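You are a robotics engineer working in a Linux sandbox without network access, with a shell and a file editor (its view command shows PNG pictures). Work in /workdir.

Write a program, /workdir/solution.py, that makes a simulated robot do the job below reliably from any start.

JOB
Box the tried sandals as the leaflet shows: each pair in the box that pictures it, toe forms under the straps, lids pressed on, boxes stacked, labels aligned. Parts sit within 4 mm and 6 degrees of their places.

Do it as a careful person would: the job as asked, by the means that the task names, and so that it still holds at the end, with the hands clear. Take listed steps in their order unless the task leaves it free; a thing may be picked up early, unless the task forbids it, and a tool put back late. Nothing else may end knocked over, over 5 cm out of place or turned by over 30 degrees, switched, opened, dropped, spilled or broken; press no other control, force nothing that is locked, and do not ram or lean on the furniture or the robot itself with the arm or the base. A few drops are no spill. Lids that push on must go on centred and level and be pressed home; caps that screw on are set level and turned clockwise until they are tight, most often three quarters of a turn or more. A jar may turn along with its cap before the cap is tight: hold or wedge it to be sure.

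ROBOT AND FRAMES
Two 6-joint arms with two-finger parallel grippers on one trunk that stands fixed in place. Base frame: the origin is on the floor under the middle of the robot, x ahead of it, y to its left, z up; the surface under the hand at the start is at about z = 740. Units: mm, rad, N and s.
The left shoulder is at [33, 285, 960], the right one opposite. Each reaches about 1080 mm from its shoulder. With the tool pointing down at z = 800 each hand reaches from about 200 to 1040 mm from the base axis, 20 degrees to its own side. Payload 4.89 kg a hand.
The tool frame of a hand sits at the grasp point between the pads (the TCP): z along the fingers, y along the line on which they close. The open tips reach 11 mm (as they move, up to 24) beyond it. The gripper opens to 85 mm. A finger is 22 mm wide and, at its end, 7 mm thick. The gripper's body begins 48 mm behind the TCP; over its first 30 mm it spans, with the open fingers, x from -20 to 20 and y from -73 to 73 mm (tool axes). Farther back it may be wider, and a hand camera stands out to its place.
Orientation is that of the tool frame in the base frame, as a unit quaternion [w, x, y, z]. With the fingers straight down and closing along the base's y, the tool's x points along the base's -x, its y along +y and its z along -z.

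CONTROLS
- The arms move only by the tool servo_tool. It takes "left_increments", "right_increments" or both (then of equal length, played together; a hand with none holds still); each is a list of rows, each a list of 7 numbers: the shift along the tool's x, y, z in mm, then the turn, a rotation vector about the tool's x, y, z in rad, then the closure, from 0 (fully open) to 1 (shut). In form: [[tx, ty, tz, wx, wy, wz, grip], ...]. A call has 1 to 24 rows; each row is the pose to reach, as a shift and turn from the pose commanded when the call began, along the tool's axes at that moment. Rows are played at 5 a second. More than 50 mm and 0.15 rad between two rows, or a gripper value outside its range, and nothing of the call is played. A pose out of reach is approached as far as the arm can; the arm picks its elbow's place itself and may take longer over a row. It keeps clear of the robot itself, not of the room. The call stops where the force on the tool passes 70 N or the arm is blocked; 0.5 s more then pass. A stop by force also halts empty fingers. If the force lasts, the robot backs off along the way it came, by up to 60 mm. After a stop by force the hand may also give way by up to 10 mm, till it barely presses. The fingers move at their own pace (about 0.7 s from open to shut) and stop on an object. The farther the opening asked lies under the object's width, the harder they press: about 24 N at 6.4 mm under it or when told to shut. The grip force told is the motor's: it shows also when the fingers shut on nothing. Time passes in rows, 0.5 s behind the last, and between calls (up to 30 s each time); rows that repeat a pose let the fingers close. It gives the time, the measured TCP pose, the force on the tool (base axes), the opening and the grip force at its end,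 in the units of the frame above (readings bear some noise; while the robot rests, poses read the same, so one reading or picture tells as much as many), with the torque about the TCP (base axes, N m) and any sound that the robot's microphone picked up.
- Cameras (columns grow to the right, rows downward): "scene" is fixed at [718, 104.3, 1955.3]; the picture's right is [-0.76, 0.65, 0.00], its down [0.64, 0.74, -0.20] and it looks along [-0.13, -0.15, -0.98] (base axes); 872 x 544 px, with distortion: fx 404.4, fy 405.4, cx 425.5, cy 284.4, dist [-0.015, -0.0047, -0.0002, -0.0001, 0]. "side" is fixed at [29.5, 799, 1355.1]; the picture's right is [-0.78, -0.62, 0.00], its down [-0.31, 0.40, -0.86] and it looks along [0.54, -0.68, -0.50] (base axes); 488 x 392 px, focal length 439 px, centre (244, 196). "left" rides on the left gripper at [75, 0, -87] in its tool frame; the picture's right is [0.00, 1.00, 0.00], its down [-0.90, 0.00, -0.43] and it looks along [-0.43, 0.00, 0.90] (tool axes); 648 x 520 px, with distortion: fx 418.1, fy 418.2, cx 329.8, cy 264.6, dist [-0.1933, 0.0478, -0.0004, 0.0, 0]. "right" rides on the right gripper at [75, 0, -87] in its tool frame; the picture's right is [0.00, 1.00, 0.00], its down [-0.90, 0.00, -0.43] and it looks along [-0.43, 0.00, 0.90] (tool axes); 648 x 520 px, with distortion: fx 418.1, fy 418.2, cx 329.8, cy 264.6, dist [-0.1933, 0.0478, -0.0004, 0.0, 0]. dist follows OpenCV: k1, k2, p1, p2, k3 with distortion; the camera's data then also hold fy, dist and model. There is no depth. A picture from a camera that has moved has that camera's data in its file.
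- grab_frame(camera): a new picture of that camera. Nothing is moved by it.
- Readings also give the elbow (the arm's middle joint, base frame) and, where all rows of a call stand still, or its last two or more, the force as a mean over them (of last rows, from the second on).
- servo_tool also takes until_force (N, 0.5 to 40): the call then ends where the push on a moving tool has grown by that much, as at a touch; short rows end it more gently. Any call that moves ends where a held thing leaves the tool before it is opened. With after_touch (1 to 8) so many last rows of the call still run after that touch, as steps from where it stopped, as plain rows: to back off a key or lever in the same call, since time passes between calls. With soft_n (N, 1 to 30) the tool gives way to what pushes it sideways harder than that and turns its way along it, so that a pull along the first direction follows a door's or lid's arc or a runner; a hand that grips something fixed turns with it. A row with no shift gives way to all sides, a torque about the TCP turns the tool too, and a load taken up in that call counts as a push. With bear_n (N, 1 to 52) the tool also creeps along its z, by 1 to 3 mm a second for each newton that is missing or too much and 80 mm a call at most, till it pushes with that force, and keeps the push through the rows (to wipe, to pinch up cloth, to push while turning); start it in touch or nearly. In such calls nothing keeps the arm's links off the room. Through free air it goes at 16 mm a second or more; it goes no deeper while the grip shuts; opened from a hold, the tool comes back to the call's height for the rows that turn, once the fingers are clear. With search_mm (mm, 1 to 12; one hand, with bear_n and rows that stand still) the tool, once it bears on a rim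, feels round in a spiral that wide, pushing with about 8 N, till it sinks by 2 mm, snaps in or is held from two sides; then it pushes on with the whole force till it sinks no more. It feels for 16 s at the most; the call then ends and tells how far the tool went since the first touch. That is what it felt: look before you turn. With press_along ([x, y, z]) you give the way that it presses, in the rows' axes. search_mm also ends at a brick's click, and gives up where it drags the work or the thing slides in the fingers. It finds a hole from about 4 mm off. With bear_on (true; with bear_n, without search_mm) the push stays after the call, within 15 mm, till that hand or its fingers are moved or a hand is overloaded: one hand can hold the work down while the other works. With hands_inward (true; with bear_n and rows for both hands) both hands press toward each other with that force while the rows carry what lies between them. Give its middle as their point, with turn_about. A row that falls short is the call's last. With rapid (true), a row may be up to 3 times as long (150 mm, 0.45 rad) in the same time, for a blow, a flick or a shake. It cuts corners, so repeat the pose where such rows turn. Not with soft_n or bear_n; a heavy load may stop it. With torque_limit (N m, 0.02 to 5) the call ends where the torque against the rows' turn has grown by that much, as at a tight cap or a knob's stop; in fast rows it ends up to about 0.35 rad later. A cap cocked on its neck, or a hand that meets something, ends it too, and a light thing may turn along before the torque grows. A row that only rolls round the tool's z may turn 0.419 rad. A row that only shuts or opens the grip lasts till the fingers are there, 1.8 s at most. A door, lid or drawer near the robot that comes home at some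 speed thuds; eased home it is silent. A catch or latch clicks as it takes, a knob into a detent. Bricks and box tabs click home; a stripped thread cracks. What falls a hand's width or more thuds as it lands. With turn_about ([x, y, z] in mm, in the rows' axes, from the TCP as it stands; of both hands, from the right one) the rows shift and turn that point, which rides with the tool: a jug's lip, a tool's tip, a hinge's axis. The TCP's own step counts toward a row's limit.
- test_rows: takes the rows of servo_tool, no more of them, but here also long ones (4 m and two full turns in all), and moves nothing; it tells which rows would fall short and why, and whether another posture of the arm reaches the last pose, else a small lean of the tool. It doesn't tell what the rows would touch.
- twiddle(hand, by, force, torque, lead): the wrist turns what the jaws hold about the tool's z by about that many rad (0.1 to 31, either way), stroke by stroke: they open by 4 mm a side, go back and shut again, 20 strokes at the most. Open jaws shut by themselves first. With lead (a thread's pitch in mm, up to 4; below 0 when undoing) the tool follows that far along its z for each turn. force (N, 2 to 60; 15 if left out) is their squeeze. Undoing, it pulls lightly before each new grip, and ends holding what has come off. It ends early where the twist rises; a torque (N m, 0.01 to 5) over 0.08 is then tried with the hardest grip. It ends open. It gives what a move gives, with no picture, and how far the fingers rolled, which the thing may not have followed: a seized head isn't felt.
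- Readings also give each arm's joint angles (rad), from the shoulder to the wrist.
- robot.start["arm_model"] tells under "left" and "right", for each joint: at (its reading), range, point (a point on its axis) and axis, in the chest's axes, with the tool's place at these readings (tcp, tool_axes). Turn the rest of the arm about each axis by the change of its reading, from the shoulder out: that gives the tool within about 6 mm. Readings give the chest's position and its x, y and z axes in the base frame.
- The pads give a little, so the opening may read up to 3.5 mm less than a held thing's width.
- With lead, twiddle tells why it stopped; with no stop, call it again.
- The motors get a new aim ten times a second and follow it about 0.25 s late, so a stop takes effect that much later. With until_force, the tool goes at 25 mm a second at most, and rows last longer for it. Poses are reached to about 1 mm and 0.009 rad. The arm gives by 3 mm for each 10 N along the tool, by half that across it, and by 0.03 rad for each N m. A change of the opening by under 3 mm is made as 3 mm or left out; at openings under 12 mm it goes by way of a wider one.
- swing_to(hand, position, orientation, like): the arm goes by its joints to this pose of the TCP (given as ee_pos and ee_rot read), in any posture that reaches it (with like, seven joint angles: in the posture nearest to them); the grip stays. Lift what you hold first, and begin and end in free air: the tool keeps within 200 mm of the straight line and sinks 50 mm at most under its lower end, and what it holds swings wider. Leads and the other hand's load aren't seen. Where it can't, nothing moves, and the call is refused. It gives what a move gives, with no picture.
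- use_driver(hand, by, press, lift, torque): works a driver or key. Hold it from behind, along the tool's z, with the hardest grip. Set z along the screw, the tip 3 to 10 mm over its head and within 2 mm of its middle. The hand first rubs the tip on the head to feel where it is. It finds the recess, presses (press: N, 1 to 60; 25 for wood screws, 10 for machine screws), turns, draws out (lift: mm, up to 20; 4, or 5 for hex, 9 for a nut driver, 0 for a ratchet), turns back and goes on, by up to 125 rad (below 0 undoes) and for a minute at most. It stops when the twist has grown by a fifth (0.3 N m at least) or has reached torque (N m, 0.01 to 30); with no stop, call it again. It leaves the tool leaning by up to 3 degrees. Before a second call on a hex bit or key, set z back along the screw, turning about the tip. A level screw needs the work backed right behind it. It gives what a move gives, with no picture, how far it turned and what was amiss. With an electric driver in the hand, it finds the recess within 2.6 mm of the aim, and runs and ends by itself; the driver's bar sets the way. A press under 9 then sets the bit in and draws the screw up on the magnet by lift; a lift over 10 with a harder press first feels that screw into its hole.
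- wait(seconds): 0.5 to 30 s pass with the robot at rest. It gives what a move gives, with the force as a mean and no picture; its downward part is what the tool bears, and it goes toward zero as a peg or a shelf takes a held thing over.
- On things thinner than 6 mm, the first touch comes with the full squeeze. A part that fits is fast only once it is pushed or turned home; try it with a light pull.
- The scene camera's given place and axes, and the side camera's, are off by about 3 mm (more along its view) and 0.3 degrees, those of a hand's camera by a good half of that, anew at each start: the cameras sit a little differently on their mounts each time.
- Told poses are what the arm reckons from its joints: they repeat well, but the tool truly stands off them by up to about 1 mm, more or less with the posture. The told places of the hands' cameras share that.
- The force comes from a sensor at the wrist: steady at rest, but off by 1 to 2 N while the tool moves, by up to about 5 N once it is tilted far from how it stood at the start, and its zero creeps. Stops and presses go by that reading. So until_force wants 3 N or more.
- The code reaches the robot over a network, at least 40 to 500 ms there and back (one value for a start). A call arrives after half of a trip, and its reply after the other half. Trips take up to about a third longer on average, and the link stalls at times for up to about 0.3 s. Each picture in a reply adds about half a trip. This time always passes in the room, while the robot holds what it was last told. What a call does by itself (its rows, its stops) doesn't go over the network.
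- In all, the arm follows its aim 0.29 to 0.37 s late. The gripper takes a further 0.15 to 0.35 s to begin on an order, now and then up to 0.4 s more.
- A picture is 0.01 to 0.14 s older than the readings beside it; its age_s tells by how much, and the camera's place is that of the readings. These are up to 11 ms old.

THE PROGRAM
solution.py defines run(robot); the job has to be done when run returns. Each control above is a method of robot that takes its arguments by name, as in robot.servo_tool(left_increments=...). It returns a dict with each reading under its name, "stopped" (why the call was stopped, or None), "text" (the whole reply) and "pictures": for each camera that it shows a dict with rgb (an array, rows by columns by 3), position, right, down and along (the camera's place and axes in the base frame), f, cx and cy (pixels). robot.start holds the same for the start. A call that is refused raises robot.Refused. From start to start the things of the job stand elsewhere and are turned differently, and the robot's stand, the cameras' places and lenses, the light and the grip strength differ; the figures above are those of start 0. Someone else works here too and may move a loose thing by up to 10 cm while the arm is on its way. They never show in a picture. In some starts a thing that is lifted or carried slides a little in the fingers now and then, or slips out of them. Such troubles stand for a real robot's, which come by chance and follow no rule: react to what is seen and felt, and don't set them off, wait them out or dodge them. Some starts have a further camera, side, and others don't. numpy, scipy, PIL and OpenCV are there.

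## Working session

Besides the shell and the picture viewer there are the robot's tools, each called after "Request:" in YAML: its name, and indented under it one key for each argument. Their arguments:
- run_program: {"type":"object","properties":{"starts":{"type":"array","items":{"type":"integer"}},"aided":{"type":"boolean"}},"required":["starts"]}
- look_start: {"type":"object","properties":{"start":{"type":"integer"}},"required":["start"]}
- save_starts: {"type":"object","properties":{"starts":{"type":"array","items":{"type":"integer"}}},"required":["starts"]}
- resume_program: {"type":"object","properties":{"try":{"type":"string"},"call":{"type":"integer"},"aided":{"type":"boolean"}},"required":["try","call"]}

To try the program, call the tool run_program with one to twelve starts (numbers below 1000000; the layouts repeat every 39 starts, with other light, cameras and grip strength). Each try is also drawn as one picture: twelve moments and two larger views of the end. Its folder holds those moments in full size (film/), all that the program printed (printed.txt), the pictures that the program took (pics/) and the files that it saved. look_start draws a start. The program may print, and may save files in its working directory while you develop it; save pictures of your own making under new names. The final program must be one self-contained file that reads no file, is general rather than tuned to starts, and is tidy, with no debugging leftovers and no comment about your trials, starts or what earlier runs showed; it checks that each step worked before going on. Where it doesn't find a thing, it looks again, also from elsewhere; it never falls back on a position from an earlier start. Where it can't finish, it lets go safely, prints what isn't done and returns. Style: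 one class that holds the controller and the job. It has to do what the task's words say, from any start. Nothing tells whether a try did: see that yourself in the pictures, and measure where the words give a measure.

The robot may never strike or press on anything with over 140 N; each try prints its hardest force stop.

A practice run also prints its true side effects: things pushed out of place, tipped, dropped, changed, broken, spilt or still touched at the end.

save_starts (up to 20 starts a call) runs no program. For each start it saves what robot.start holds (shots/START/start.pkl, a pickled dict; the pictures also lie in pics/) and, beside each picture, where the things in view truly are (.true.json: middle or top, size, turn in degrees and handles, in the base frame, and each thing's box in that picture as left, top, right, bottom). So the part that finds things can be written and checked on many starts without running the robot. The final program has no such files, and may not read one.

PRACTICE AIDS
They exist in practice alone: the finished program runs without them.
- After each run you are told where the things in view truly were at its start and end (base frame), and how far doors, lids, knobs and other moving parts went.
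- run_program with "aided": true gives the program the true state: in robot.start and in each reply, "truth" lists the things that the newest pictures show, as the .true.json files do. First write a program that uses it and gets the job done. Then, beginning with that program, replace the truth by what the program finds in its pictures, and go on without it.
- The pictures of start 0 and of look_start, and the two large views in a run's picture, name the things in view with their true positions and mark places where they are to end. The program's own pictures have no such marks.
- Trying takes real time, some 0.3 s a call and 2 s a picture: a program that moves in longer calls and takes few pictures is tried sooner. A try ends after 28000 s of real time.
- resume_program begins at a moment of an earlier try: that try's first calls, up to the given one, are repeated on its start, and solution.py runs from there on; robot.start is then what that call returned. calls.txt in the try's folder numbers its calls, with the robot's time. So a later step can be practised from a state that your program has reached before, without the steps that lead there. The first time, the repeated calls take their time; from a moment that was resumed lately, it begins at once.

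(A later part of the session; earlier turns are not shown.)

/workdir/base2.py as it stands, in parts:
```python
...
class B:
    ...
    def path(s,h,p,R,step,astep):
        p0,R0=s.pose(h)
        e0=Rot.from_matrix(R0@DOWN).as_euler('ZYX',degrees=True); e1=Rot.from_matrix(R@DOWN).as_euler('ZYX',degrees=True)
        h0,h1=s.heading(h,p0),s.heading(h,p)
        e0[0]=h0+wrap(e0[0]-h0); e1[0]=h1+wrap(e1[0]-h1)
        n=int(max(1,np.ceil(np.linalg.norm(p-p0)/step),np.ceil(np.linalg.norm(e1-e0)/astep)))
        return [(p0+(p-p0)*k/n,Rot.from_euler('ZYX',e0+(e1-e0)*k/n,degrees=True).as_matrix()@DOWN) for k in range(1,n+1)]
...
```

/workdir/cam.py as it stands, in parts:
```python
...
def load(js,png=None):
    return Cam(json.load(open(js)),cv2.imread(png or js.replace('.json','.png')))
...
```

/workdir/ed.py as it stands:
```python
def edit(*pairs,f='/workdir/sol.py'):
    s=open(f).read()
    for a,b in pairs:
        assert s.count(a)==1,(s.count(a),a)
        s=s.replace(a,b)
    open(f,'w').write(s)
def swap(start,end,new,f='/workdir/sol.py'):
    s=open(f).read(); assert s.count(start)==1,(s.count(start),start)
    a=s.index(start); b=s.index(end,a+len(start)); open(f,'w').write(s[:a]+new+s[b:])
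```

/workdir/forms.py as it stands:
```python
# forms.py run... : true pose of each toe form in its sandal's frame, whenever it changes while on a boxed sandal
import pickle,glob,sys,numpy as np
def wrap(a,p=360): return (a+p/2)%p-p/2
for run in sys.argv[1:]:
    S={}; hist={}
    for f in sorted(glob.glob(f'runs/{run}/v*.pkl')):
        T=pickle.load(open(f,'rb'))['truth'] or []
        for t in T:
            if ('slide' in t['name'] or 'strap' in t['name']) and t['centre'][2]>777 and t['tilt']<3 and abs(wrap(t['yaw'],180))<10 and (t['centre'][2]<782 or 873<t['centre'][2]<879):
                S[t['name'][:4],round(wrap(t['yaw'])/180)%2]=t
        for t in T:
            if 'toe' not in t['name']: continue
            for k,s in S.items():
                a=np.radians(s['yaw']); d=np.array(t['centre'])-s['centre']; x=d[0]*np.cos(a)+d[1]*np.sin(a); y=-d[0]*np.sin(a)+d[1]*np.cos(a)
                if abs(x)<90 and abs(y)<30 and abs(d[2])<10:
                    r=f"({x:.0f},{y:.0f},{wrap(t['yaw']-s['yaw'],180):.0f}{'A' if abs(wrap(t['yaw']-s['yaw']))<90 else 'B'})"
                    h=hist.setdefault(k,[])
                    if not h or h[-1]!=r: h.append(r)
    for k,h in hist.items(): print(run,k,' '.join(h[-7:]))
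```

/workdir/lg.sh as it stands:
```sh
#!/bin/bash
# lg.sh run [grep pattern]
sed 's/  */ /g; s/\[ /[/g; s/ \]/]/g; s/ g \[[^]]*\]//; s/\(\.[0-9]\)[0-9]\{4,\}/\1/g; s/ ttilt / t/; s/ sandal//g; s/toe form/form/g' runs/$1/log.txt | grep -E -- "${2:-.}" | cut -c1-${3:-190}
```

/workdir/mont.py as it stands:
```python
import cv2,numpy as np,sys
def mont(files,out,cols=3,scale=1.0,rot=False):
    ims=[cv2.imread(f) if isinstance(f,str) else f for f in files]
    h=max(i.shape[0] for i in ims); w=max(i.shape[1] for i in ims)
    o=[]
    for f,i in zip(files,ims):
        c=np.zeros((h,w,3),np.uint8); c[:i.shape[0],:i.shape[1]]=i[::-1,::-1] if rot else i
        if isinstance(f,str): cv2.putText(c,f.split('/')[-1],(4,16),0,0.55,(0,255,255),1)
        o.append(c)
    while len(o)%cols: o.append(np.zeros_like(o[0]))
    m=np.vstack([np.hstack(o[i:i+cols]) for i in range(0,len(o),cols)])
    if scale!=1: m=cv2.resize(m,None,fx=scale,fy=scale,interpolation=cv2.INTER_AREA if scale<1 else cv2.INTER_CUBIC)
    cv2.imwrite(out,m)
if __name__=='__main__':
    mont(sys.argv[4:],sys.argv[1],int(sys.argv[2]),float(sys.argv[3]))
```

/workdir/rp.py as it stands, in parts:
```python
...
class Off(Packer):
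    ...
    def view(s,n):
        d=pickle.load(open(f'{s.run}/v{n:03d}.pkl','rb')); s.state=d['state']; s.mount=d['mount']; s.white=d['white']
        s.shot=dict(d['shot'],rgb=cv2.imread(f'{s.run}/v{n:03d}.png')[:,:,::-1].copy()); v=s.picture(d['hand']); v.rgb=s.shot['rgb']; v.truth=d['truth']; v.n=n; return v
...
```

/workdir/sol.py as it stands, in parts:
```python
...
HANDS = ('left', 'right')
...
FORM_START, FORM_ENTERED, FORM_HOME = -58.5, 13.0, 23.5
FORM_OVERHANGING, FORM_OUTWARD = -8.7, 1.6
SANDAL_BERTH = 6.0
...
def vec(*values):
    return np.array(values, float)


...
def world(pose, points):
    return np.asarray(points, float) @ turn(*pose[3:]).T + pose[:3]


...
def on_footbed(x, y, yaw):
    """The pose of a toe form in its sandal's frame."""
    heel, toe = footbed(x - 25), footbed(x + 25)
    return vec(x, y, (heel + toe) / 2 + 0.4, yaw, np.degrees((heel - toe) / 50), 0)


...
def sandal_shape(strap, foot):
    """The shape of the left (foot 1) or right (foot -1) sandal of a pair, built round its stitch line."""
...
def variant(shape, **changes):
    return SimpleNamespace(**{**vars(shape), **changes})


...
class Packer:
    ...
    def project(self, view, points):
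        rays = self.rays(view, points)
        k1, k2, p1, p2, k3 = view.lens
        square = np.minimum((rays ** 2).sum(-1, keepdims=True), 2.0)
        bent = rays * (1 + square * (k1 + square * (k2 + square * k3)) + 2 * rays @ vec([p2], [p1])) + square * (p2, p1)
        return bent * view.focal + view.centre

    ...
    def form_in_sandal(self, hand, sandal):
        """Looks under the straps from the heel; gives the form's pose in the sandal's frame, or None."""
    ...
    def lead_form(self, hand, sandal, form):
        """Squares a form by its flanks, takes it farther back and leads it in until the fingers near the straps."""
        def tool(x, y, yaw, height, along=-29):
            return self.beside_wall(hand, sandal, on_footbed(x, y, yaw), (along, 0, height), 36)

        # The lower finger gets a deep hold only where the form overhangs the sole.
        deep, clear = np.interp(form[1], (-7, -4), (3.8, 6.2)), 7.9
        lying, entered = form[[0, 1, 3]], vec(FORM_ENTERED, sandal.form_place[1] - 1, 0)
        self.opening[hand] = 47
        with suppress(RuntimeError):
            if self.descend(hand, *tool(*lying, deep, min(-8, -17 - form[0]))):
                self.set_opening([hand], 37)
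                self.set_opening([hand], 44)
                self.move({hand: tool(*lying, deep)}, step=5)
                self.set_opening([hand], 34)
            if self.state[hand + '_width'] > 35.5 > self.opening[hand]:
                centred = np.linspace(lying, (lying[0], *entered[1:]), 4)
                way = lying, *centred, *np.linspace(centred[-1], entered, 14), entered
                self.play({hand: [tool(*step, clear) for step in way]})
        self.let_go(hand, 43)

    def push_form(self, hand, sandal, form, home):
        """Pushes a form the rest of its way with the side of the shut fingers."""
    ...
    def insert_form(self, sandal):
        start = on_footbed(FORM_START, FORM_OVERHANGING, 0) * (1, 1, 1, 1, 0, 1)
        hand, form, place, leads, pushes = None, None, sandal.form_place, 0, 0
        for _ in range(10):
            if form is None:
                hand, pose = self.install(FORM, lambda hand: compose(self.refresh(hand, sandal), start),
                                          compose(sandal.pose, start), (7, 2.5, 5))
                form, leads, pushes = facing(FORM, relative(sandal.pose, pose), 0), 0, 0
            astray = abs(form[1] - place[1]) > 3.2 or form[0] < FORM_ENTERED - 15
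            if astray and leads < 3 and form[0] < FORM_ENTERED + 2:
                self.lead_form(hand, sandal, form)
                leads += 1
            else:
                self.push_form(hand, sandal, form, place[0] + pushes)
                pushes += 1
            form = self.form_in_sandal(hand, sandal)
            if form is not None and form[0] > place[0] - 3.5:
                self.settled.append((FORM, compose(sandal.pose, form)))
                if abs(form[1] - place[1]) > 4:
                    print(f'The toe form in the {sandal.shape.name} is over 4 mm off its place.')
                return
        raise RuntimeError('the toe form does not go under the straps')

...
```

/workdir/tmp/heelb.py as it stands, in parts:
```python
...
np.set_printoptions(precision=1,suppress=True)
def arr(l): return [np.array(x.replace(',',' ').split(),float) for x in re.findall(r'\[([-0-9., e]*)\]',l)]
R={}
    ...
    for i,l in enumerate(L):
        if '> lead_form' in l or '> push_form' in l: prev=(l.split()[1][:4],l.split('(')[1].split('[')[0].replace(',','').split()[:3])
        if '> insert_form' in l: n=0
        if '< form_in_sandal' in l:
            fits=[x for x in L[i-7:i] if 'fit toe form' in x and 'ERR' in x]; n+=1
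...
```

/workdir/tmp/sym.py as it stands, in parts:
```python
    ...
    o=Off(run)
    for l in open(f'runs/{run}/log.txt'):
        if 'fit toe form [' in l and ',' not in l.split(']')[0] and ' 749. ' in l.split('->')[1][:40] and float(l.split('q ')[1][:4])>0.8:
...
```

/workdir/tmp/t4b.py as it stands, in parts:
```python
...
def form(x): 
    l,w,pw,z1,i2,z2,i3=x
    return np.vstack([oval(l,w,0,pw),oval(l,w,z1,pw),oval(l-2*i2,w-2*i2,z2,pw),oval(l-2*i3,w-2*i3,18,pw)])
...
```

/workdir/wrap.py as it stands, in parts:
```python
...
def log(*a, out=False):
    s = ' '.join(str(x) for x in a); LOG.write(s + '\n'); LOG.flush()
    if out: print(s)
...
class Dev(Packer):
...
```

```bash
cd /workdir && cat > leads.py <<'E'
# leads.py run... : how the sandal moves in each lead and push, and where the form is read afterwards
import re,sys,numpy as np
def arr(l): return [np.array(x.replace(',',' ').split(),float) for x in re.findall(r'\[([-0-9., e]*)\]',l)]
def rel(a,b):
    t=np.radians(a[3]); d=b-a; return np.array([d[0]*np.cos(t)+d[1]*np.sin(t),-d[0]*np.sin(t)+d[1]*np.cos(t),(d[3]+180)%360-180])
R={}
for run in sys.argv[1:]:
    S=None; act=None
    for l in open(f'runs/{run}/log.txt'):
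        if ' fit ' in l and 'sandal' in l: S=arr(l)[2]
        if '> lead_form' in l or '> push_form' in l:
            w=l.split('(')[1].replace(',','').split(); act=[l.split()[1][:4],w[1]+w[2],w[0],S,arr(l)[0]]
        if '> let_go' in l and act and len(act)==5: act.append(float(l.split(')')[-1].split()[0]))
        if '< form_in_sandal' in l and act:
            R.setdefault((act[0],act[1]),[]).append([*act[4][[0,1,3]],act[5],*rel(act[3],S),*arr(l)[0][[0,1,3]],act[2]=='left']); act=None
np.set_printoptions(precision=1,suppress=True,linewidth=200)
print('from x y yaw | width | sandal dx dy dyaw | to x y yaw | left')
for k in sorted(R):
    a=np.array(R[k]); print(k,len(a),'mean',a.mean(0),'sd',a.std(0))
a=np.array(R['lead','coralright']); print(a[a[:,1].argsort()])
E
python leads.py $(cd runs; ls -d 065_* 071_*)
```

```text
from x y yaw | width | sandal dx dy dyaw | to x y yaw | left
('lead', 'coralleft') 19 mean [-58.9  -8.3   0.2  38.    0.4   0.2  -0.2  12.    0.8   0.1   1. ] sd [0.8 0.8 0.5 0.4 0.3 0.4 0.2 0.6 0.7 0.2 0. ]
('lead', 'coralright') 18 mean [-58.5  -7.9  -0.4  37.9   0.4   1.2  -0.6  13.9  -3.9   0.5   1. ] sd [0.6 1.2 0.9 0.3 0.3 0.7 0.4 1.4 0.8 0.4 0. ]
('lead', 'tealleft') 17 mean [-58.8  -7.7  -0.4  37.9   0.6  -0.   -0.2  11.9   0.6  -0.    0. ] sd [1.  1.4 0.7 0.4 0.6 0.9 0.5 0.8 0.6 0.3 0. ]
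('lead', 'tealright') 17 mean [-59.   -8.5  -0.1  38.    0.2   0.6  -0.2  13.5  -2.9   0.4   0. ] sd [1.1 1.2 1.1 0.4 0.2 0.8 0.3 1.4 0.9 0.3 0. ]
('push', 'coralleft') 19 mean [12.   0.8  0.1  0.  -0.1 -0.   0.  23.   1.   0.1  1. ] sd [0.6 0.7 0.2 0.  0.2 0.1 0.  0.5 0.7 0.3 0. ]
('push', 'coralright') 18 mean [13.9 -3.9  0.5  0.   0.  -0.   0.  23.1 -3.5  0.6  1. ] sd [1.4 0.8 0.4 0.  0.2 0.2 0.  1.4 0.9 0.2 0. ]
('push', 'tealleft') 18 mean [12.3  0.6 -0.   0.  -0.  -0.   0.  22.2  0.8  0.1  0. ] sd [2.  0.6 0.2 0.  0.2 0.1 0.  1.3 0.6 0.2 0. ]
('push', 'tealright') 17 mean [13.5 -2.9  0.4  0.  -0.1  0.  -0.  23.7 -2.5  0.5  0. ] sd [1.4 0.9 0.3 0.  0.2 0.1 0.  1.4 0.9 0.2 0. ]
[[-58.1 -10.5   1.6  38.1   0.3  -0.2  -0.1  11.7  -3.1   0.6   1. ]
 [-58.1  -9.6   1.3  38.1   0.4   0.9  -0.5  13.1  -4.7   1.1   1. ]
 [-59.   -9.1  -1.1  37.9   0.2   0.2   0.   15.3  -3.2   0.2   1. ]
 [-57.5  -8.9   0.3  38.1  -0.    0.5  -0.2  14.8  -3.1   0.1   1. ]
 [-58.9  -8.7  -0.7  37.9   0.6   1.3  -0.5  15.1  -4.1   0.4   1. ]
 [-57.2  -8.3  -1.3  38.    0.4   1.1  -0.4  12.9  -4.2   0.6   1. ]
 [-58.6  -8.3  -1.6  38.    0.6   1.8  -0.9  16.1  -4.7   0.5   1. ]
 [-57.8  -8.2  -1.1  38.5   0.7   1.8  -0.6  12.   -3.6   0.1   1. ]
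 [-59.4  -7.9  -0.5  37.8   0.2   0.2   0.   12.7  -3.    0.2   1. ]
 [-58.5  -7.7   0.2  38.    0.5   0.8  -0.5  13.7  -3.9   0.6   1. ]
 [-59.4  -7.3  -0.2  37.1   0.1   1.2  -0.5  15.3  -2.9   0.4   1. ]
 [-58.8  -7.3  -2.1  37.8   0.4   2.4  -1.   12.3  -4.4   1.1   1. ]
 [-59.1  -7.2  -0.8  37.7   0.8   2.   -0.8  15.5  -5.9   0.8   1. ]
 [-58.1  -6.9  -0.   38.1  -0.2   0.8  -0.5  15.   -3.   -0.1   1. ]
 [-58.6  -6.8  -0.2  37.6   0.6   1.6  -1.1  13.6  -4.2   0.4   1. ]
 [-58.3  -6.5   0.   37.2   0.8   1.7  -1.   15.5  -3.9  -0.1   1. ]
 [-58.9  -6.2  -1.2  37.5   0.8   1.9  -1.2  13.   -4.1   0.7   1. ]
 [-58.   -6.1  -0.6  38.1  -0.2   1.1  -0.7  13.   -4.1   0.9   1. ]]
```

```bash
cd /workdir && python - <<'E'
from ed import edit, swap
edit(
("FORM_OVERHANGING, FORM_OUTWARD = -8.7, 1.6", "FORM_OVERHANGING, FORM_OUTWARD = {1: -8.7, -1: -10.0}, 1.6"),
("on_footbed(FORM_START, FORM_OVERHANGING, 0)", "on_footbed(FORM_START, FORM_OVERHANGING[sandal.shape.foot], 0)"),
("deep, clear = np.interp(form[1], (-7, -4), (3.8, 6.2)), 7.9", "deep, clear = np.interp(form[1], (-7, -4), (3.8, 6.2)) if form[0] < -45 else 6.2, 7.9"),
("sandal.form_place[1] - 1, 0)", "sandal.form_place[1] - 0.4, 0)"),
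("abs(form[1] - place[1]) > 3.2", "abs(form[1] - place[1]) > 3"),
("form[0] < FORM_ENTERED + 2", "form[0] < FORM_ENTERED + 4.5"),
)
E
cat > mk.py <<'E'
import pickle,sys
d=pickle.load(open(f'runs/{sys.argv[1]}/v{int(sys.argv[2]):03d}.pkl','rb'))
print('MOUNT =', {h:d['mount'][h].round(3).tolist() for h in d['mount']}); print('WHITE =', {h:d['white'][h].round(3).tolist() for h in d['mount']})
print('''def dev(robot):
    d = Dev(robot); d.mount = {h: vec(*MOUNT[h]) for h in HANDS}; d.white = {h: vec(*WHITE[h]) for h in HANDS}
    return d''')
E
python mk.py 071_start34 54 > exp16.py; cat >> exp16.py <<'E'
def run(robot):
    d = dev(robot); h = 'left'
    s = SimpleNamespace(shape=variant(sandal_shape('coral', -1), proof=0.3), pose=vec(539, 107.6, 753, 178.9, 0, 0), form_place=vec(23.3, -1.5))
    f = vec(15.5, -5.9, 12.8, 0.8, 2, 0)
    for y in (-1.5, 3, -6, -1.5):
        s.form_place[1] = y
        d.lead_form(h, s, f); f = d.form_in_sandal(h, s); print(y, f, s.pose)
    d.push_form(h, s, f, 23.3); f = d.form_in_sandal(h, s); print(f, s.pose)
E
cat sol.py wrap.py exp16.py > solution.py
```

```text
(no output)
```

Request:
resume_program:
  try: "071_start34"
  call: 176
  aided: true

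```text
start 34: the program ran to its end; ended at 606 s after 60 calls; force stops 0; side effects: none; picture: runs/072_start34/film.png
truly, at the start (base frame, mm): coral slide sandal middle [513.0, -340.0, 775.0], turned -3.0 degrees; toe form middle [735.0, 455.0, 758.0], turned 15.0 degrees; coral slide sandal middle [466.0, 303.0, 775.0], turned -1.0 degrees; toe form middle [735.0, -345.0, 758.0], turned 174.0 degrees; lagoon sandal box middle [540.0, -63.0, 797.0], turned -90.0 degrees; teal cross-strap sandal middle [513.0, 430.0, 774.0], turned -177.0 degrees; toe form middle [875.0, 466.0, 758.0], turned 136.0 degrees; teal cross-strap sandal middle [537.0, -230.0, 774.0], turned 3.0 degrees; toe form middle [913.0, -347.0, 756.0], turned 76.0 degrees; navy box lid middle [812.0, 217.0, 763.0], turned 180.0 degrees; navy box lid middle [812.0, -127.0, 763.0], turned 180.0 degrees; coral sandal box middle [540.0, 153.0, 797.0], turned -90.0 degrees
truly, at the end (base frame, mm): coral slide sandal middle [539.0, 193.0, 779.0], turned -1.0 degrees; toe form middle [564.0, 193.0, 774.0], turned -180.0 degrees; coral slide sandal middle [538.0, 105.0, 779.0], turned 178.0 degrees; toe form middle [735.0, -345.0, 758.0], turned 174.0 degrees; lagoon sandal box middle [540.0, -63.0, 797.0], turned -90.0 degrees; teal cross-strap sandal middle [513.0, 430.0, 774.0], turned -177.0 degrees; toe form middle [514.0, 108.0, 774.0], turned -2.0 degrees; teal cross-strap sandal middle [537.0, -230.0, 774.0], turned 3.0 degrees; toe form middle [913.0, -347.0, 756.0], turned 77.0 degrees; navy box lid middle [812.0, 217.0, 763.0], turned 180.0 degrees; navy box lid middle [812.0, -127.0, 763.0], turned 180.0 degrees; coral sandal box middle [540.0, 150.0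, 797.0], turned -91.0 degrees; returns board middle [640.0, 45.0, 744.0], turned -90.0 degrees; boxing leaflet middle [1025.0, 86.0, 873.0], turned -91.0 degrees
-1.5 [11.9 -1.2 12.6 -0.4  2.7 -0. ] [538.2 107.4 753.  179.2   0.   -0. ]
3 [13.5  3.5 12.5 -0.   2.7 -0. ] [538.3 107.2 753.  179.2   0.   -0. ]
-6 [11.7 -6.8 12.9 -0.2  2.  -0. ] [538.5 106.1 753.  179.    0.   -0. ]
-1.5 [14.8 -3.4 12.8  0.6  2.   0. ] [538.2 104.2 753.  178.2   0.   -0. ]
[25.8 -2.9 12.6  0.2  1.2  0. ] [538.2 104.  753.  178.2   0.   -0. ]
```

```bash
cd /workdir && ./lg.sh 072_start34 "let_go|!" 150; python forms.py 072_start34
```

```text
 > let_go c8 t460 (left, 43) 37.7 12.0 [1.1 -0.3 1.5]
 > let_go c21 t496 (left, 43) 38.1 13.4 [1.2 -0.5 1.3]
 !stop 29 stopped in row 10 (left hand): the force on the tool changed by as much as was asked; the commanded pose now lies on the row's line, as far 
 > let_go c34 t532 (left, 43) 38.1 15.9 [1.2 -0.8 1.2]
 > let_go c47 t568 (left, 43) 37.4 11.6 [1.5 0.2 0.6]
 > let_go c56 t595 (left, 0) 0.0 33.4 [0.5 -0.5 1.5]
072_start34 ('cora', 0) (25,0,1B) (25,1,1B) (25,0,1B)
072_start34 ('cora', 1) (11,-1,0B) (12,4,0B) (11,-6,0B) (14,-3,0B) (24,-2,0B)
```

```bash
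cd /workdir && cp sol.py tmp/sol_073.py && cat > drops.py <<'E'
import re,sys,os,pickle,numpy as np
def arr(l): return [np.array(x.replace(',',' ').split(),float) for x in re.findall(r'\[([-0-9., e]*)\]',l)]
for run in sys.argv[1:]:
    if not os.path.exists(f'{run}/log.txt'): continue
    L=open(f'{run}/log.txt').read().splitlines()
    for i,l in enumerate(L):
        if 'EXC' in l and ('left the tool' in l or 'not in the fingers' in l or 'not between' in l or 'not seen in' in l):
            p=[x for x in L[:i] if '> pick' in x or '> take_lid' in x]
            if not p: continue
            p=p[-1]; name=re.sub(r'\[.*','',p.split('(')[1])[:32]
            st=[x for x in L[max(0,i-3):i] if '!stop' in x]; at=arr(st[-1])[0] if st and arr(st[-1]) else ''
            f=[x for x in L[i:] if '< find' in x][:1]
            print(os.path.basename(run),name,'from',arr(p)[0][:3].round(),'at',np.round(at) if len(at) else '','found',arr(f[0])[0].round() if f else None)
E
python drops.py runs/0[3-7]*_start* | sed 's/  */ /g; s/ sandal//'
```

```text
030_start33 left, toe form, from [793. 133. 783.] at [792. 132. 874.] found None
032_start33 left, toe form, from [796. 402. 749.] at [744. 231. 891.] found [732. 239. 780. 29. 1. 3.]
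032_start33 left, toe form, from [732. 239. 780.] at [732. 237. 890.] found [731. 238. 777. 30. 0. -0.]
034_start33 left, toe form, from [796. 403. 749.] at [728. 326. 891.] found [755. 356. 747. 146. -0. -0.]
034_start7 left, toe form, from [735. 384. 749.] at [675. 331. 890.] found [725. 378. 749. 6. 0. -0.]
037_start17 from [812. -78. 749.] at found None
037_start17 from [542. 198. 907.] at found None
037_start17 from [542. 198. 907.] at [686. 135. 995.] found None
037_start22 right, teal right, from [ 388. -181. 749.] at [ 420. -183. 946.] found [ 402. -211. 749. 1. 0. 0.]
037_start38 left, teal left, from [563. 430. 749.] at [533. 424. 822.] found None
042_start17 right, teal right, from [ 536. -181. 749.] at [ 568. -182. 801.] found [ 468. -223. 749. 5. 0. 0.]
042_start27 from [ 813. -130. 749.] at [375. 149. 955.] found [496. 97. 941. -37. -0. -0.]
042_start32 left, toe form, from [582. 524. 749.] at [500. 434. 890.] found [532. 468. 749. 83. 0. 0.]
048_start14 right, teal right, from [ 488. -330. 749.] at [ 509. -272. 1054.] found [ 558. -340. 749. -6. 0. 0.]
056_start38 left, toe form, from [766. 458. 749.] at [707. 393. 891.] found [752. 442. 749. -43. 0. -0.]
063_start14 left, toe form, from [638. 324. 749.] at [548. 221. 890.] found [589. 266. 749. -60. -0. -0.]
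063_start14 right, teal right, from [ 488. -330. 749.] at [ 508. -268. 1054.] found [ 498. -359. 749. -22. 0. 0.]
063_start14 right, toe form, from [ 802. -495. 743.] at [ 798. -499. 970.] found [ 807. -479. 749. 134. -0. -0.]
063_start38 right, toe form, from [ 760. -356. 749.] at [ 760. -355. 889.] found [ 761. -358. 749. 55. 0. 0.]
063_start5 right, teal right, from [ 488. -380. 749.] at [ 520. -380. 970.] found [ 507. -403. 749. 5. 0. 0.]
064_start47 right, toe form, from [ 768. -408. 749.] at [ 766. -409. 953.] found [ 770. -408. 749. -130. 0. 0.]
064_start55 right, coral left, from [ 462. -441. 749.] at [ 498. -442. 936.] found [ 460. -440. 749. -4. -0. -0.]
064_start55 right, teal right, from [ 486. -330. 749.] at [ 502. -247. 1055.] found [ 542. -318. 749. -13. 0. 0.]
064_start55 right, toe form, from [ 861. -461. 749.] at [ 864. -461. 882.] found [ 861. -458. 749. 123. 0. 0.]
065_start52 left, toe form, from [754. 448. 749.] at [696. 374. 890.] found [718. 404. 749. 158. 0. 0.]
065_start60 right, toe form, from [ 708. -430. 749.] at [ 610. -189. 990.] found [ 613. -199. 749. -51. 0. -0.]
065_start61 right, coral left, from [ 363. -291. 749.] at [ 399. -293. 802.] found [ 404. -269. 749. -2. -0. -0.]
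071_start31 right, teal right, grip91 from [ 488. -331. 749.] at [ 519. -332. 927.] found [ 499. -350. 749. 4. 1. 2.]
071_start36 right, teal right, grip91 from [ 436. -281. 749.] at [ 447. -159. 1055.] found [ 430. -231. 749. -46. 0. 0.]
```

```bash
cd /workdir && cat > grips.py <<'E'
import re,sys,os,numpy as np
def arr(l): return [np.array(x.replace(',',' ').split(),float) for x in re.findall(r'\[([-0-9., e]*)\]',l)]
R={}
for run in sys.argv[1:]:
    L=open(f'{run}/log.txt').read().splitlines()
    for i,l in enumerate(L):
        if '> pick' in l and 'sandal' in l:
            name=' '.join(l.split('(')[1].replace(',','').split()[:3]); offs=[]; w=None; end=None
            for x in L[i+1:]:
                if '< load_offset' in x: offs.append(arr(x)[0])
                if '< pick w' in x: w=float(x.split()[3])
                if 'EXC' in x: end='X'; break
                if '> let_go' in x: end=[float(v) for v in x.split(')')[-1].split()[:2]]; break
            R.setdefault(name,[]).append((os.path.basename(run),arr(l)[0],w,offs,end))
np.set_printoptions(precision=1,suppress=True,linewidth=200)
for k in sorted(R):
    ok=[r for r in R[k] if r[4]!='X' and len(r[3])>=3]
    print(k,len(R[k]),len(ok),'w',np.mean([r[2] for r in ok]).round(1),'end',np.mean([r[4] for r in ok],0),np.std([r[4] for r in ok],0))
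    for j in range(3): a=np.array([r[3][j] for r in ok]); print('    ',j,np.median(a,0),a.std(0))
    for r in R[k]:
        if r[4]=='X' and r[2]: print('   X',r[0],r[1][[0,1,3]],r[2],r[3])
E
python grips.py runs/06[345]_* runs/071_*
```

```text
left coral right 37 36 w 61.9 end [61.6 24. ] [0.8 5.1]
     0 [-0.2 -0.4  0.2  1.1 -0.2 -0.1] [0.3 0.5 0.6 0.3 0.2 0.4]
     1 [-0.2 -0.2  0.2  0.1 -0.1 -0.1] [0.6 0.5 1.5 0.1 0.8 0.5]
     2 [-0.1 -0.2  0.2  0.1  0.  -0.1] [0.2 0.4 0.5 0.1 0.1 0.4]
left teal left 41 33 w 38.5 end [38.1 27.2] [0.7 6.6]
     0 [ 0.3  0.  -0.2 -0.5  0.2  0.9] [0.5 0.7 0.9 0.3 0.2 0.7]
     1 [-0.3 -0.2  0.1  0.2  0.   0. ] [0.4 0.6 1.8 0.2 0.7 0.6]
     2 [-0.1  0.   0.   0.  -0.1  0. ] [0.2 0.2 0.3 0.1 0.2 0.2]
right coral left 41 37 w 61.9 end [61.5 24.2] [0.8 5.2]
     0 [ 0.2  0.8  0.3 -1.1  0.6 -0.4] [0.8 0.4 0.5 0.3 0.5 0.6]
     1 [ 0.  -0.1  0.2 -0.1  0.3 -0.2] [1.2 1.6 2.4 0.3 1.3 1.4]
     2 [0.1 0.2 0.1 0.  0.1 0. ] [0.3 0.3 0.4 0.2 0.4 0.3]
   X 064_start55 [ 461.7 -440.6   -3. ] 62.0 [array([-0.3,  0.8, -0.1, -1.1,  0.8, -0.7])]
right teal right 38 33 w 38.6 end [38.1 27.3] [0.8 7.3]
     0 [ 0.3  1.4 -0.5  0.3  0.2  1.2] [0.7 1.  0.8 0.4 0.3 0.7]
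     1 [ 0.2  0.2 -0.2 -0.2  0.4 -0.3] [1.  1.8 1.6 0.3 0.8 0.7]
     2 [ 0.2  0.  -0.1  0.1  0.1  0.1] [0.2 0.5 0.6 0.1 0.2 0.5]
   X 063_start14 [ 488.3 -330.4    3.2] 39.7 [array([ 0.5,  2. , -1.9,  0.6, -0.2,  2.3])]
   X 063_start5 [ 488.2 -379.5    2.9] 40.0 [array([ 0.7,  2.8, -1.6,  0.1,  0. ,  1.7])]
   X 064_start55 [ 486.1 -330.5    3.2] 38.4 [array([-0.3,  1. , -0.1,  0.1,  0.6,  0.7])]
   X 071_start31 [ 487.5 -330.9    3. ] 39.5 [array([ 0.1,  0.3, -1.2,  0.1,  0.3,  1.5])]
   X 071_start36 [ 436.3 -280.9    3.1] 39.1 [array([-0.8,  0.7, -1.7,  0.8,  0.4,  2. ])]
```

```bash
cd /workdir && ./lg.sh 071_start31 "" 170 | grep -v "^ *fit" | grep -B7 -A6 "EXC"; sed -n 293,302p runs/071_start31/calls.txt; python mont.py tmp/m.png 3 0.8 runs/071_start31/v089.png runs/071_start31/v090.png runs/071_start31/v091.png runs/071_start31/v08[345].png
```

```text
 > pick c293 t723 (right, teal right, grip91, [487.5 -330.9 749. 3. 0. 0.], v87, [487.5 -330.9 749. 3. 0. 0.])
 > load_offset c298 t735 ()
 < load_offset [0.1 0.3 -1.2 0.1 0.3 1.5]
 < pick True
 < pick w 39.5 [-0.1 0. 0.9] grasp [30.4 -2.5 51.4 91.1 1.6 -0.]
 > set_down c299 t735 ([489.6 7.7 851. -179.6 -0. -0.])
 !stop 300 stopped in row 5 (right hand): the held thing left the tool; the commanded pose is now the measured one ('r', [518.8, -332.3, 927.2], [-0.1, -0.4, -0.6], 30.5)
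 EXC in set_down c300 v90: stopped in row 5 (right hand): the held thing left the tool; the commanded pose is now the measured one
 > recover c300 t737 ()
 > put_back c300 t737 ()
 > let_go c300 t737 (right, 56.4) 30.5 0.1 [-0.1 -0.4 -0.6]
 < put_back [488. -330.1 876. 3.1 0.3 1.5]
 < recover [488. -330.1 876. 3.1 0.3 1.5]
 > find c303 t742 (teal right, [488. -330.1 749. 3.1 0. 0.], [489.5 8.2 851. -179.5 0. 0.], right)
293 723.0 s grab_frame
294 728.2 s servo_tool
295 728.4 s grab_frame
296 729.8 s servo_tool
297 732.6 s servo_tool
298 734.7 s servo_tool
299 734.9 s grab_frame
300 736.8 s servo_tool
301 738.8 s servo_tool
302 740.4 s servo_tool
```

View /workdir/tmp/m.png

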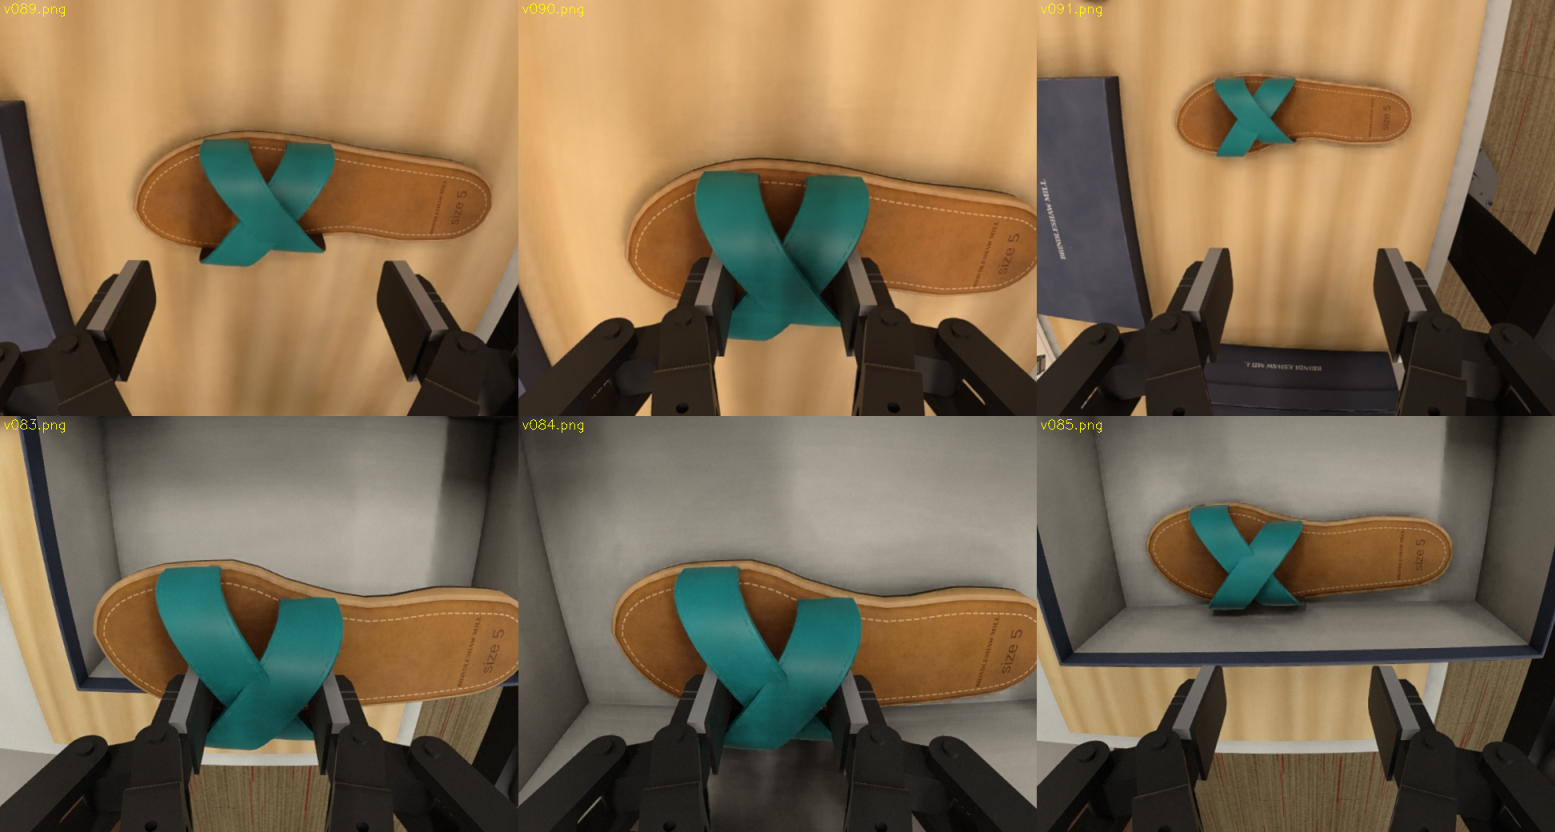

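```bash
cd /workdir && cat >> grips.py <<'E'
print()
F={r[0]:r[4] for r in R['left teal left'] if r[4] not in ('X',None)}
for r in sorted((r for r in R['right teal right'] if r[2] and r[0] in F), key=lambda r:F[r[0]][1]):
    print(r[0][:3],r[0][9:],'left',F[r[0]],'w',r[2],r[3][0][[1,2,5]],r[4], r[3][1][[1,2,4,5]] if len(r[3])>1 else '')
E
python grips.py runs/06[345]_* runs/071_* | tail -38 | sed 's/  */ /g'
```

```text
063 5 left [39.1, 16.2] w 40.0 [ 2.8 -1.6 1.7] X 
063 5 left [39.1, 16.2] w 40.0 [ 3. -1.6 1.8] [39.1, 16.2] [-2. 1.4 0.6 -1.1]
063 14 left [39.1, 17.0] w 39.7 [ 2. -1.9 2.3] X 
063 14 left [39.1, 17.0] w 39.7 [ 1.2 -1.5 2.3] [38.9, 17.8] [ 0.6 0.7 1. -1.4]
071 31 left [39.2, 17.2] w 39.5 [ 0.3 -1.2 1.5] X 
071 31 left [39.2, 17.2] w 39.5 [ 0.2 -0.5 1.2] [39.2, 17.0] [ 2.5 -0.5 0.2 0. ]
064 52 left [39.4, 17.5] w 40.2 [ 2.4 -2. 3.3] [39.4, 16.6] [ 0.5 0.8 -0.2 -1.4]
065 52 left [39.4, 17.5] w 40.2 [ 2.2 -2. 2.9] [39.4, 16.7] [ 0.2 0.9 -0.9 -1.3]
065 57 left [38.9, 17.8] w 39.6 [ 2.7 -2. 2.1] [38.9, 19.2] [-1.4 0.3 1. -0.7]
065 51 left [39.2, 19.2] w 39.9 [ 2.1 -1.5 2.4] [39.2, 18.9] [-2.1 1.9 -0.8 -1.5]
064 51 left [39.2, 19.6] w 39.5 [ 1.2 -0.4 1.5] [39.2, 19.0] [-1. 0.6 -0.6 -0.6]
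071 36 left [38.9, 23.4] w 39.1 [ 0.7 -1.7 2. ] X 
071 36 left [38.9, 23.4] w 39.1 [ 0.7 -1.4 1.5] [38.9, 22.5] [ 1.6 0.3 -0. -0.3]
064 39 left [37.2, 24.1] w 37.2 [-0.5 0.7 0.3] [37.2, 24.4] [ 1.9 -0.3 -0.1 0.1]
064 42 left [38.4, 24.4] w 39.1 [ 0. -0.8 1.5] [38.8, 20.8] [ 2.3 -5.5 1.7 0. ]
065 61 left [37.6, 24.8] w 38.8 [ 0.7 -1.3 1.8] [38.1, 24.2] [ 2.4 -0.6 0. -0.7]
065 63 left [38.2, 25.1] w 38.6 [ 0.4 -0.4 1.3] [37.8, 29.7] [ 0.3 -0.3 0.1 -0.2]
071 58 left [37.5, 25.8] w 38.4 [ 1. -0.7 1.1] [37.5, 26.0] [ 0.1 -0.8 0.8 0.3]
064 49 left [37.4, 26.0] w 38.2 [ 1.8 -0.6 1.1] [37.8, 22.1] [-1.3 -2.4 1.2 -0.2]
071 30 left [38.0, 26.5] w 38.0 [-0.2 0.6 0.6] [38.0, 26.3] [ 1.7 -0.8 0.8 0.6]
065 68 left [38.4, 27.7] w 39.0 [-0.3 -0.1 1.2] [38.4, 28.1] [ 2.2 -0.7 0.6 -0.3]
071 37 left [37.5, 28.6] w 38.8 [ 2.8 -1.7 1.9] [37.5, 26.7] [-2.7 -0.7 0.7 -1.6]
065 62 left [38.0, 29.1] w 38.8 [ 1.8 -1.3 1.6] [38.0, 31.0] [-0.4 1.1 0.3 -0.8]
065 60 left [37.6, 29.3] w 37.6 [2.3 0.1 0.5] [37.6, 27.7] [-2.1 -3.5 0.5 0.6]
064 55 left [38.4, 29.7] w 38.4 [ 1. -0.1 0.7] X 
064 55 left [38.4, 29.7] w 38.8 [ 0.6 -0.4 1. ] [38.0, 29.9] [ 1.6 -3. 1.9 -0.1]
063 33 left [37.8, 31.0] w 38.6 [2.5 0.5 1. ] [37.8, 32.0] [-3.5 0.1 0.4 -1.1]
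063 25 left [37.9, 32.2] w 38.4 [-0.3 -0.4 2. ] [37.9, 31.6] [ 1. 1.4 -0. -1.6]
064 54 left [38.0, 32.2] w 38.9 [ 1.2 -1.5 1.7] [38.0, 31.8] [ 0.9 1.5 0.5 -1.1]
064 40 left [37.6, 33.0] w 37.6 [1.5 0.2 0.9] [37.3, 34.0] [-1.8 0.3 -0.2 -0.6]
064 43 left [37.6, 33.6] w 38.0 [ 2.2 -0.1 1. ] [37.6, 30.2] [-2.4 1.3 0.6 -0.6]
064 47 left [36.9, 34.0] w 37.2 [ 0.4 -0.3 1. ] [36.9, 37.0] [ 1.4 0.8 -0.1 -0.8]
063 9 left [37.9, 34.1] w 38.9 [ 1.7 -0.9 1.2] [37.9, 31.8] [ 0.7 -1. 1. 0.2]
065 67 left [37.2, 34.5] w 37.2 [1.8 0. 0.3] [37.2, 34.5] [-1.4 -0.2 0.2 0.2]
065 45 left [37.2, 35.9] w 37.5 [1.9 0.3 0.9] [36.9, 42.5] [-1.9 -2.7 1.7 0.6]
071 34 left [37.7, 36.1] w 37.7 [ 2. -1. 1.2] [37.4, 38.2] [-0.7 -0.1 -0.7 -0.1]
063 38 left [37.4, 36.6] w 37.4 [-0.5 0.6 -0.2] [37.1, 38.1] [ 3.5 -2.7 3.1 1.1]
071 35 left [37.5, 37.3] w 37.5 [1.4 0.4 0.5] [37.5, 37.5] [-1.7 -0.3 0.3 -0.1]
```

```bash
cd /workdir && grep -h "< read_label" runs/06[345]_*/log.txt runs/071_*/log.txt | awk '{printf "%.2f ", $3}' | tr ' ' '\n' | sort -n | tr '\n' ' '; echo; grep -h -B1 "< mount" runs/06[345]_*/log.txt runs/071_*/log.txt | grep -o "q [0-9.]*" | sort | head -3; awk 'length>120' sol.py | wc -l; which pyflakes pycodestyle black ruff 2>/dev/null; python -c "import pyflakes" 2>&1 | tail -1; grep -c "> square_up" runs/071_*/log.txt | head -2; for k in take_off "> return_lid" ; do grep -l "$k" runs/0[4-7]*/log.txt | wc -l; done; for r in runs/06[345]_* runs/071_*; do grep -c "> press_lid" $r/log.txt; done | sort | uniq -c;  for r in runs/06[345]_* runs/071_*; do grep -c "> lid_miss" $r/log.txt; done | sort -n | uniq -c
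```

```text
-0.01 -0.01 -0.01 -0.01 -0.01 -0.01 -0.01 -0.01 -0.01 -0.01 -0.01 -0.01 -0.01 -0.01 -0.01 -0.01 -0.01 -0.01 -0.01 -0.00 -0.00 -0.00 -0.00 -0.00 -0.00 -0.00 -0.00 -0.00 -0.00 -0.00 -0.00 -0.00 -0.00 -0.00 -0.00 0.01 0.01 0.02 0.02 0.02 0.02 0.02 0.02 0.02 0.02 0.02 0.02 0.02 0.02 0.02 0.02 0.02 0.02 0.02 0.02 0.02 0.02 0.02 0.02 0.02 0.02 0.02 0.02 0.02 0.02 0.02 0.02 0.02 0.02 0.02 
q 0.93
q 0.93
q 0.93
36
ModuleNotFoundError: No module named 'pyflakes'
runs/071_start30/log.txt:6
runs/071_start31/log.txt:7
0
2
      3 0
      3 1
     31 2
      3 0
      4 2
      1 3
     12 4
      6 5
      5 6
      3 7
      1 8
      2 9
```

```bash
cd /workdir && cat rp.py | head -30; python - <<'E'
import pickle,glob,cv2,numpy as np
from sol import *
tiles=[]
for run in ['071_start30','071_start34','071_start37','071_start58','065_start61','065_start67','064_start40','064_start43']:
    best=None
    for f in sorted(glob.glob(f'runs/{run}/v*.pkl')):
        d=pickle.load(open(f,'rb'))
        for t in d['truth'] or []:
            if 'leaflet' in t['name']:
                b=t.get('box') or t.get('bbox') or t.get('pixels')
                if b is None: print(t); raise SystemExit
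                a=(b[2]-b[0])*(b[3]-b[1])
                if best is None or a>best[0]: best=(a,f,b)
    if best:
        im=cv2.imread(best[1][:-3]+'png'); b=[int(max(x,0)) for x in best[2]]
        tiles.append(cv2.resize(im[b[1]:b[3],b[0]:b[2]],(400,300))); print(run,best)
while len(tiles)%4: tiles.append(0*tiles[0])
cv2.imwrite('tmp/m.png',np.vstack([np.hstack(tiles[i:i+4]) for i in range(0,len(tiles),4)]))
E
```

```text
import pickle,cv2,numpy as np,importlib,sys
from sol import *
from mont import mont
np.set_printoptions(precision=1,suppress=True,linewidth=200)
src=open('wrap.py').read(); exec(src[src.index('HEIGHT = '):src.index('class Dev')])
class Off(Packer):
    def __init__(s,run): s.run=run if run.startswith('runs') else 'runs/'+run; s.robot=s; s.settled=[]
    def view(s,n):
        d=pickle.load(open(f'{s.run}/v{n:03d}.pkl','rb')); s.state=d['state']; s.mount=d['mount']; s.white=d['white']
        s.shot=dict(d['shot'],rgb=cv2.imread(f'{s.run}/v{n:03d}.png')[:,:,::-1].copy()); v=s.picture(d['hand']); v.rgb=s.shot['rgb']; v.truth=d['truth']; v.n=n; return v
    def grab_frame(s,camera): return {'pictures':{camera:s.shot}}
    def draw(s,v,shape=None,pose=None,im=None,which='fine',reach=3,gain=1):
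        if im is None:
            im=np.clip(v.rgb[:,:,::-1]*float(gain),0,255).astype(np.uint8); m=np.isnan(v.tone[...,0]); im[m]=im[m]//2+np.uint8([0,40,0])
            cv2.putText(im,str(v.n),(4,16),0,.6,(0,255,255),1)
        if shape is not None:
            cue,c=getattr(shape,which); px=s.project(v,world(pose,c)); 
            if cue in('outside','form','shaded'):
                o=cv2.convexHull(s.rays(v,world(pose,c)).astype(np.float32),returnPoints=False)[:,0]; c=c[o]
            c=np.vstack([np.linspace(a,b,30 if len(c)<12 else 2) for a,b in zip(c,np.roll(c,-1,0))]); px=s.project(v,world(pose,c))
            cv2.polylines(im,[np.clip(px*16,-1e5,1e5).astype(np.int32)],True,(255,255,0),1,cv2.LINE_AA,4)
            p,n,seen,_=s.trace(v,*getattr(shape,which),pose,reach); e=((s.project(v,world(pose,p))-seen)*n).sum(1)
            for q,x in zip(seen,e): cv2.circle(im,(int(q[0]*16),int(q[1]*16)),20,(0,255,0) if abs(x)<1.2 else (0,0,255),-1,cv2.LINE_AA,4)
        return im
{'name': 'boxing leaflet', 'centre': [974.0, -16.0, 873.0], 'size': [420.0, 193.0, 265.0], 'yaw': -89.0, 'tilt': 0, 'foot_top_z': [740.0, 1005.0]}
```

```bash
cd /workdir && python - <<'E'
from rp import *
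import glob
tiles=[]
for run in ['071_start30','071_start34','071_start37','071_start58','065_start61','065_start67','064_start40','064_start43']:
    o=Off(run); best=None
    for f in sorted(glob.glob(f'runs/{run}/v*.pkl')):
        d=pickle.load(open(f,'rb'))
        for t in d['truth'] or []:
            if 'leaflet' in t['name']:
                v=o.view(int(f[-7:-4])); c=np.array(t['centre'])
                q=world(vec(*c,t['yaw']+90,0,0),[(60,215,135),(60,-215,135),(-100,-215,-135),(-100,215,-135)])
                px=o.project(v,q); ins=np.clip(px,(0,0),(647,519)); a=cv2.contourArea(ins.astype(np.float32))
                if best is None or a>best[0]: best=(a,v,px)
    a,v,px=best; H=cv2.getPerspectiveTransform(px.astype(np.float32),np.float32([[0,0],[400,0],[400,300],[0,300]]))
    tiles.append(cv2.warpPerspective(v.rgb[:,:,::-1].copy(),H,(400,300))); print(run,v.n,a)
cv2.imwrite('tmp/m.png',np.vstack([np.hstack(tiles[i:i+4]) for i in range(0,len(tiles),4)]))
E
```

```text
071_start30 62 105973.85036455374
071_start34 56 103477.45933910599
071_start37 60 92582.31053176429
071_start58 62 99867.69737377856
065_start61 5 114294.18088185787
065_start67 56 90105.11937201768
064_start40 6 114793.17204649397
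064_start43 5 96347.86527778173
```

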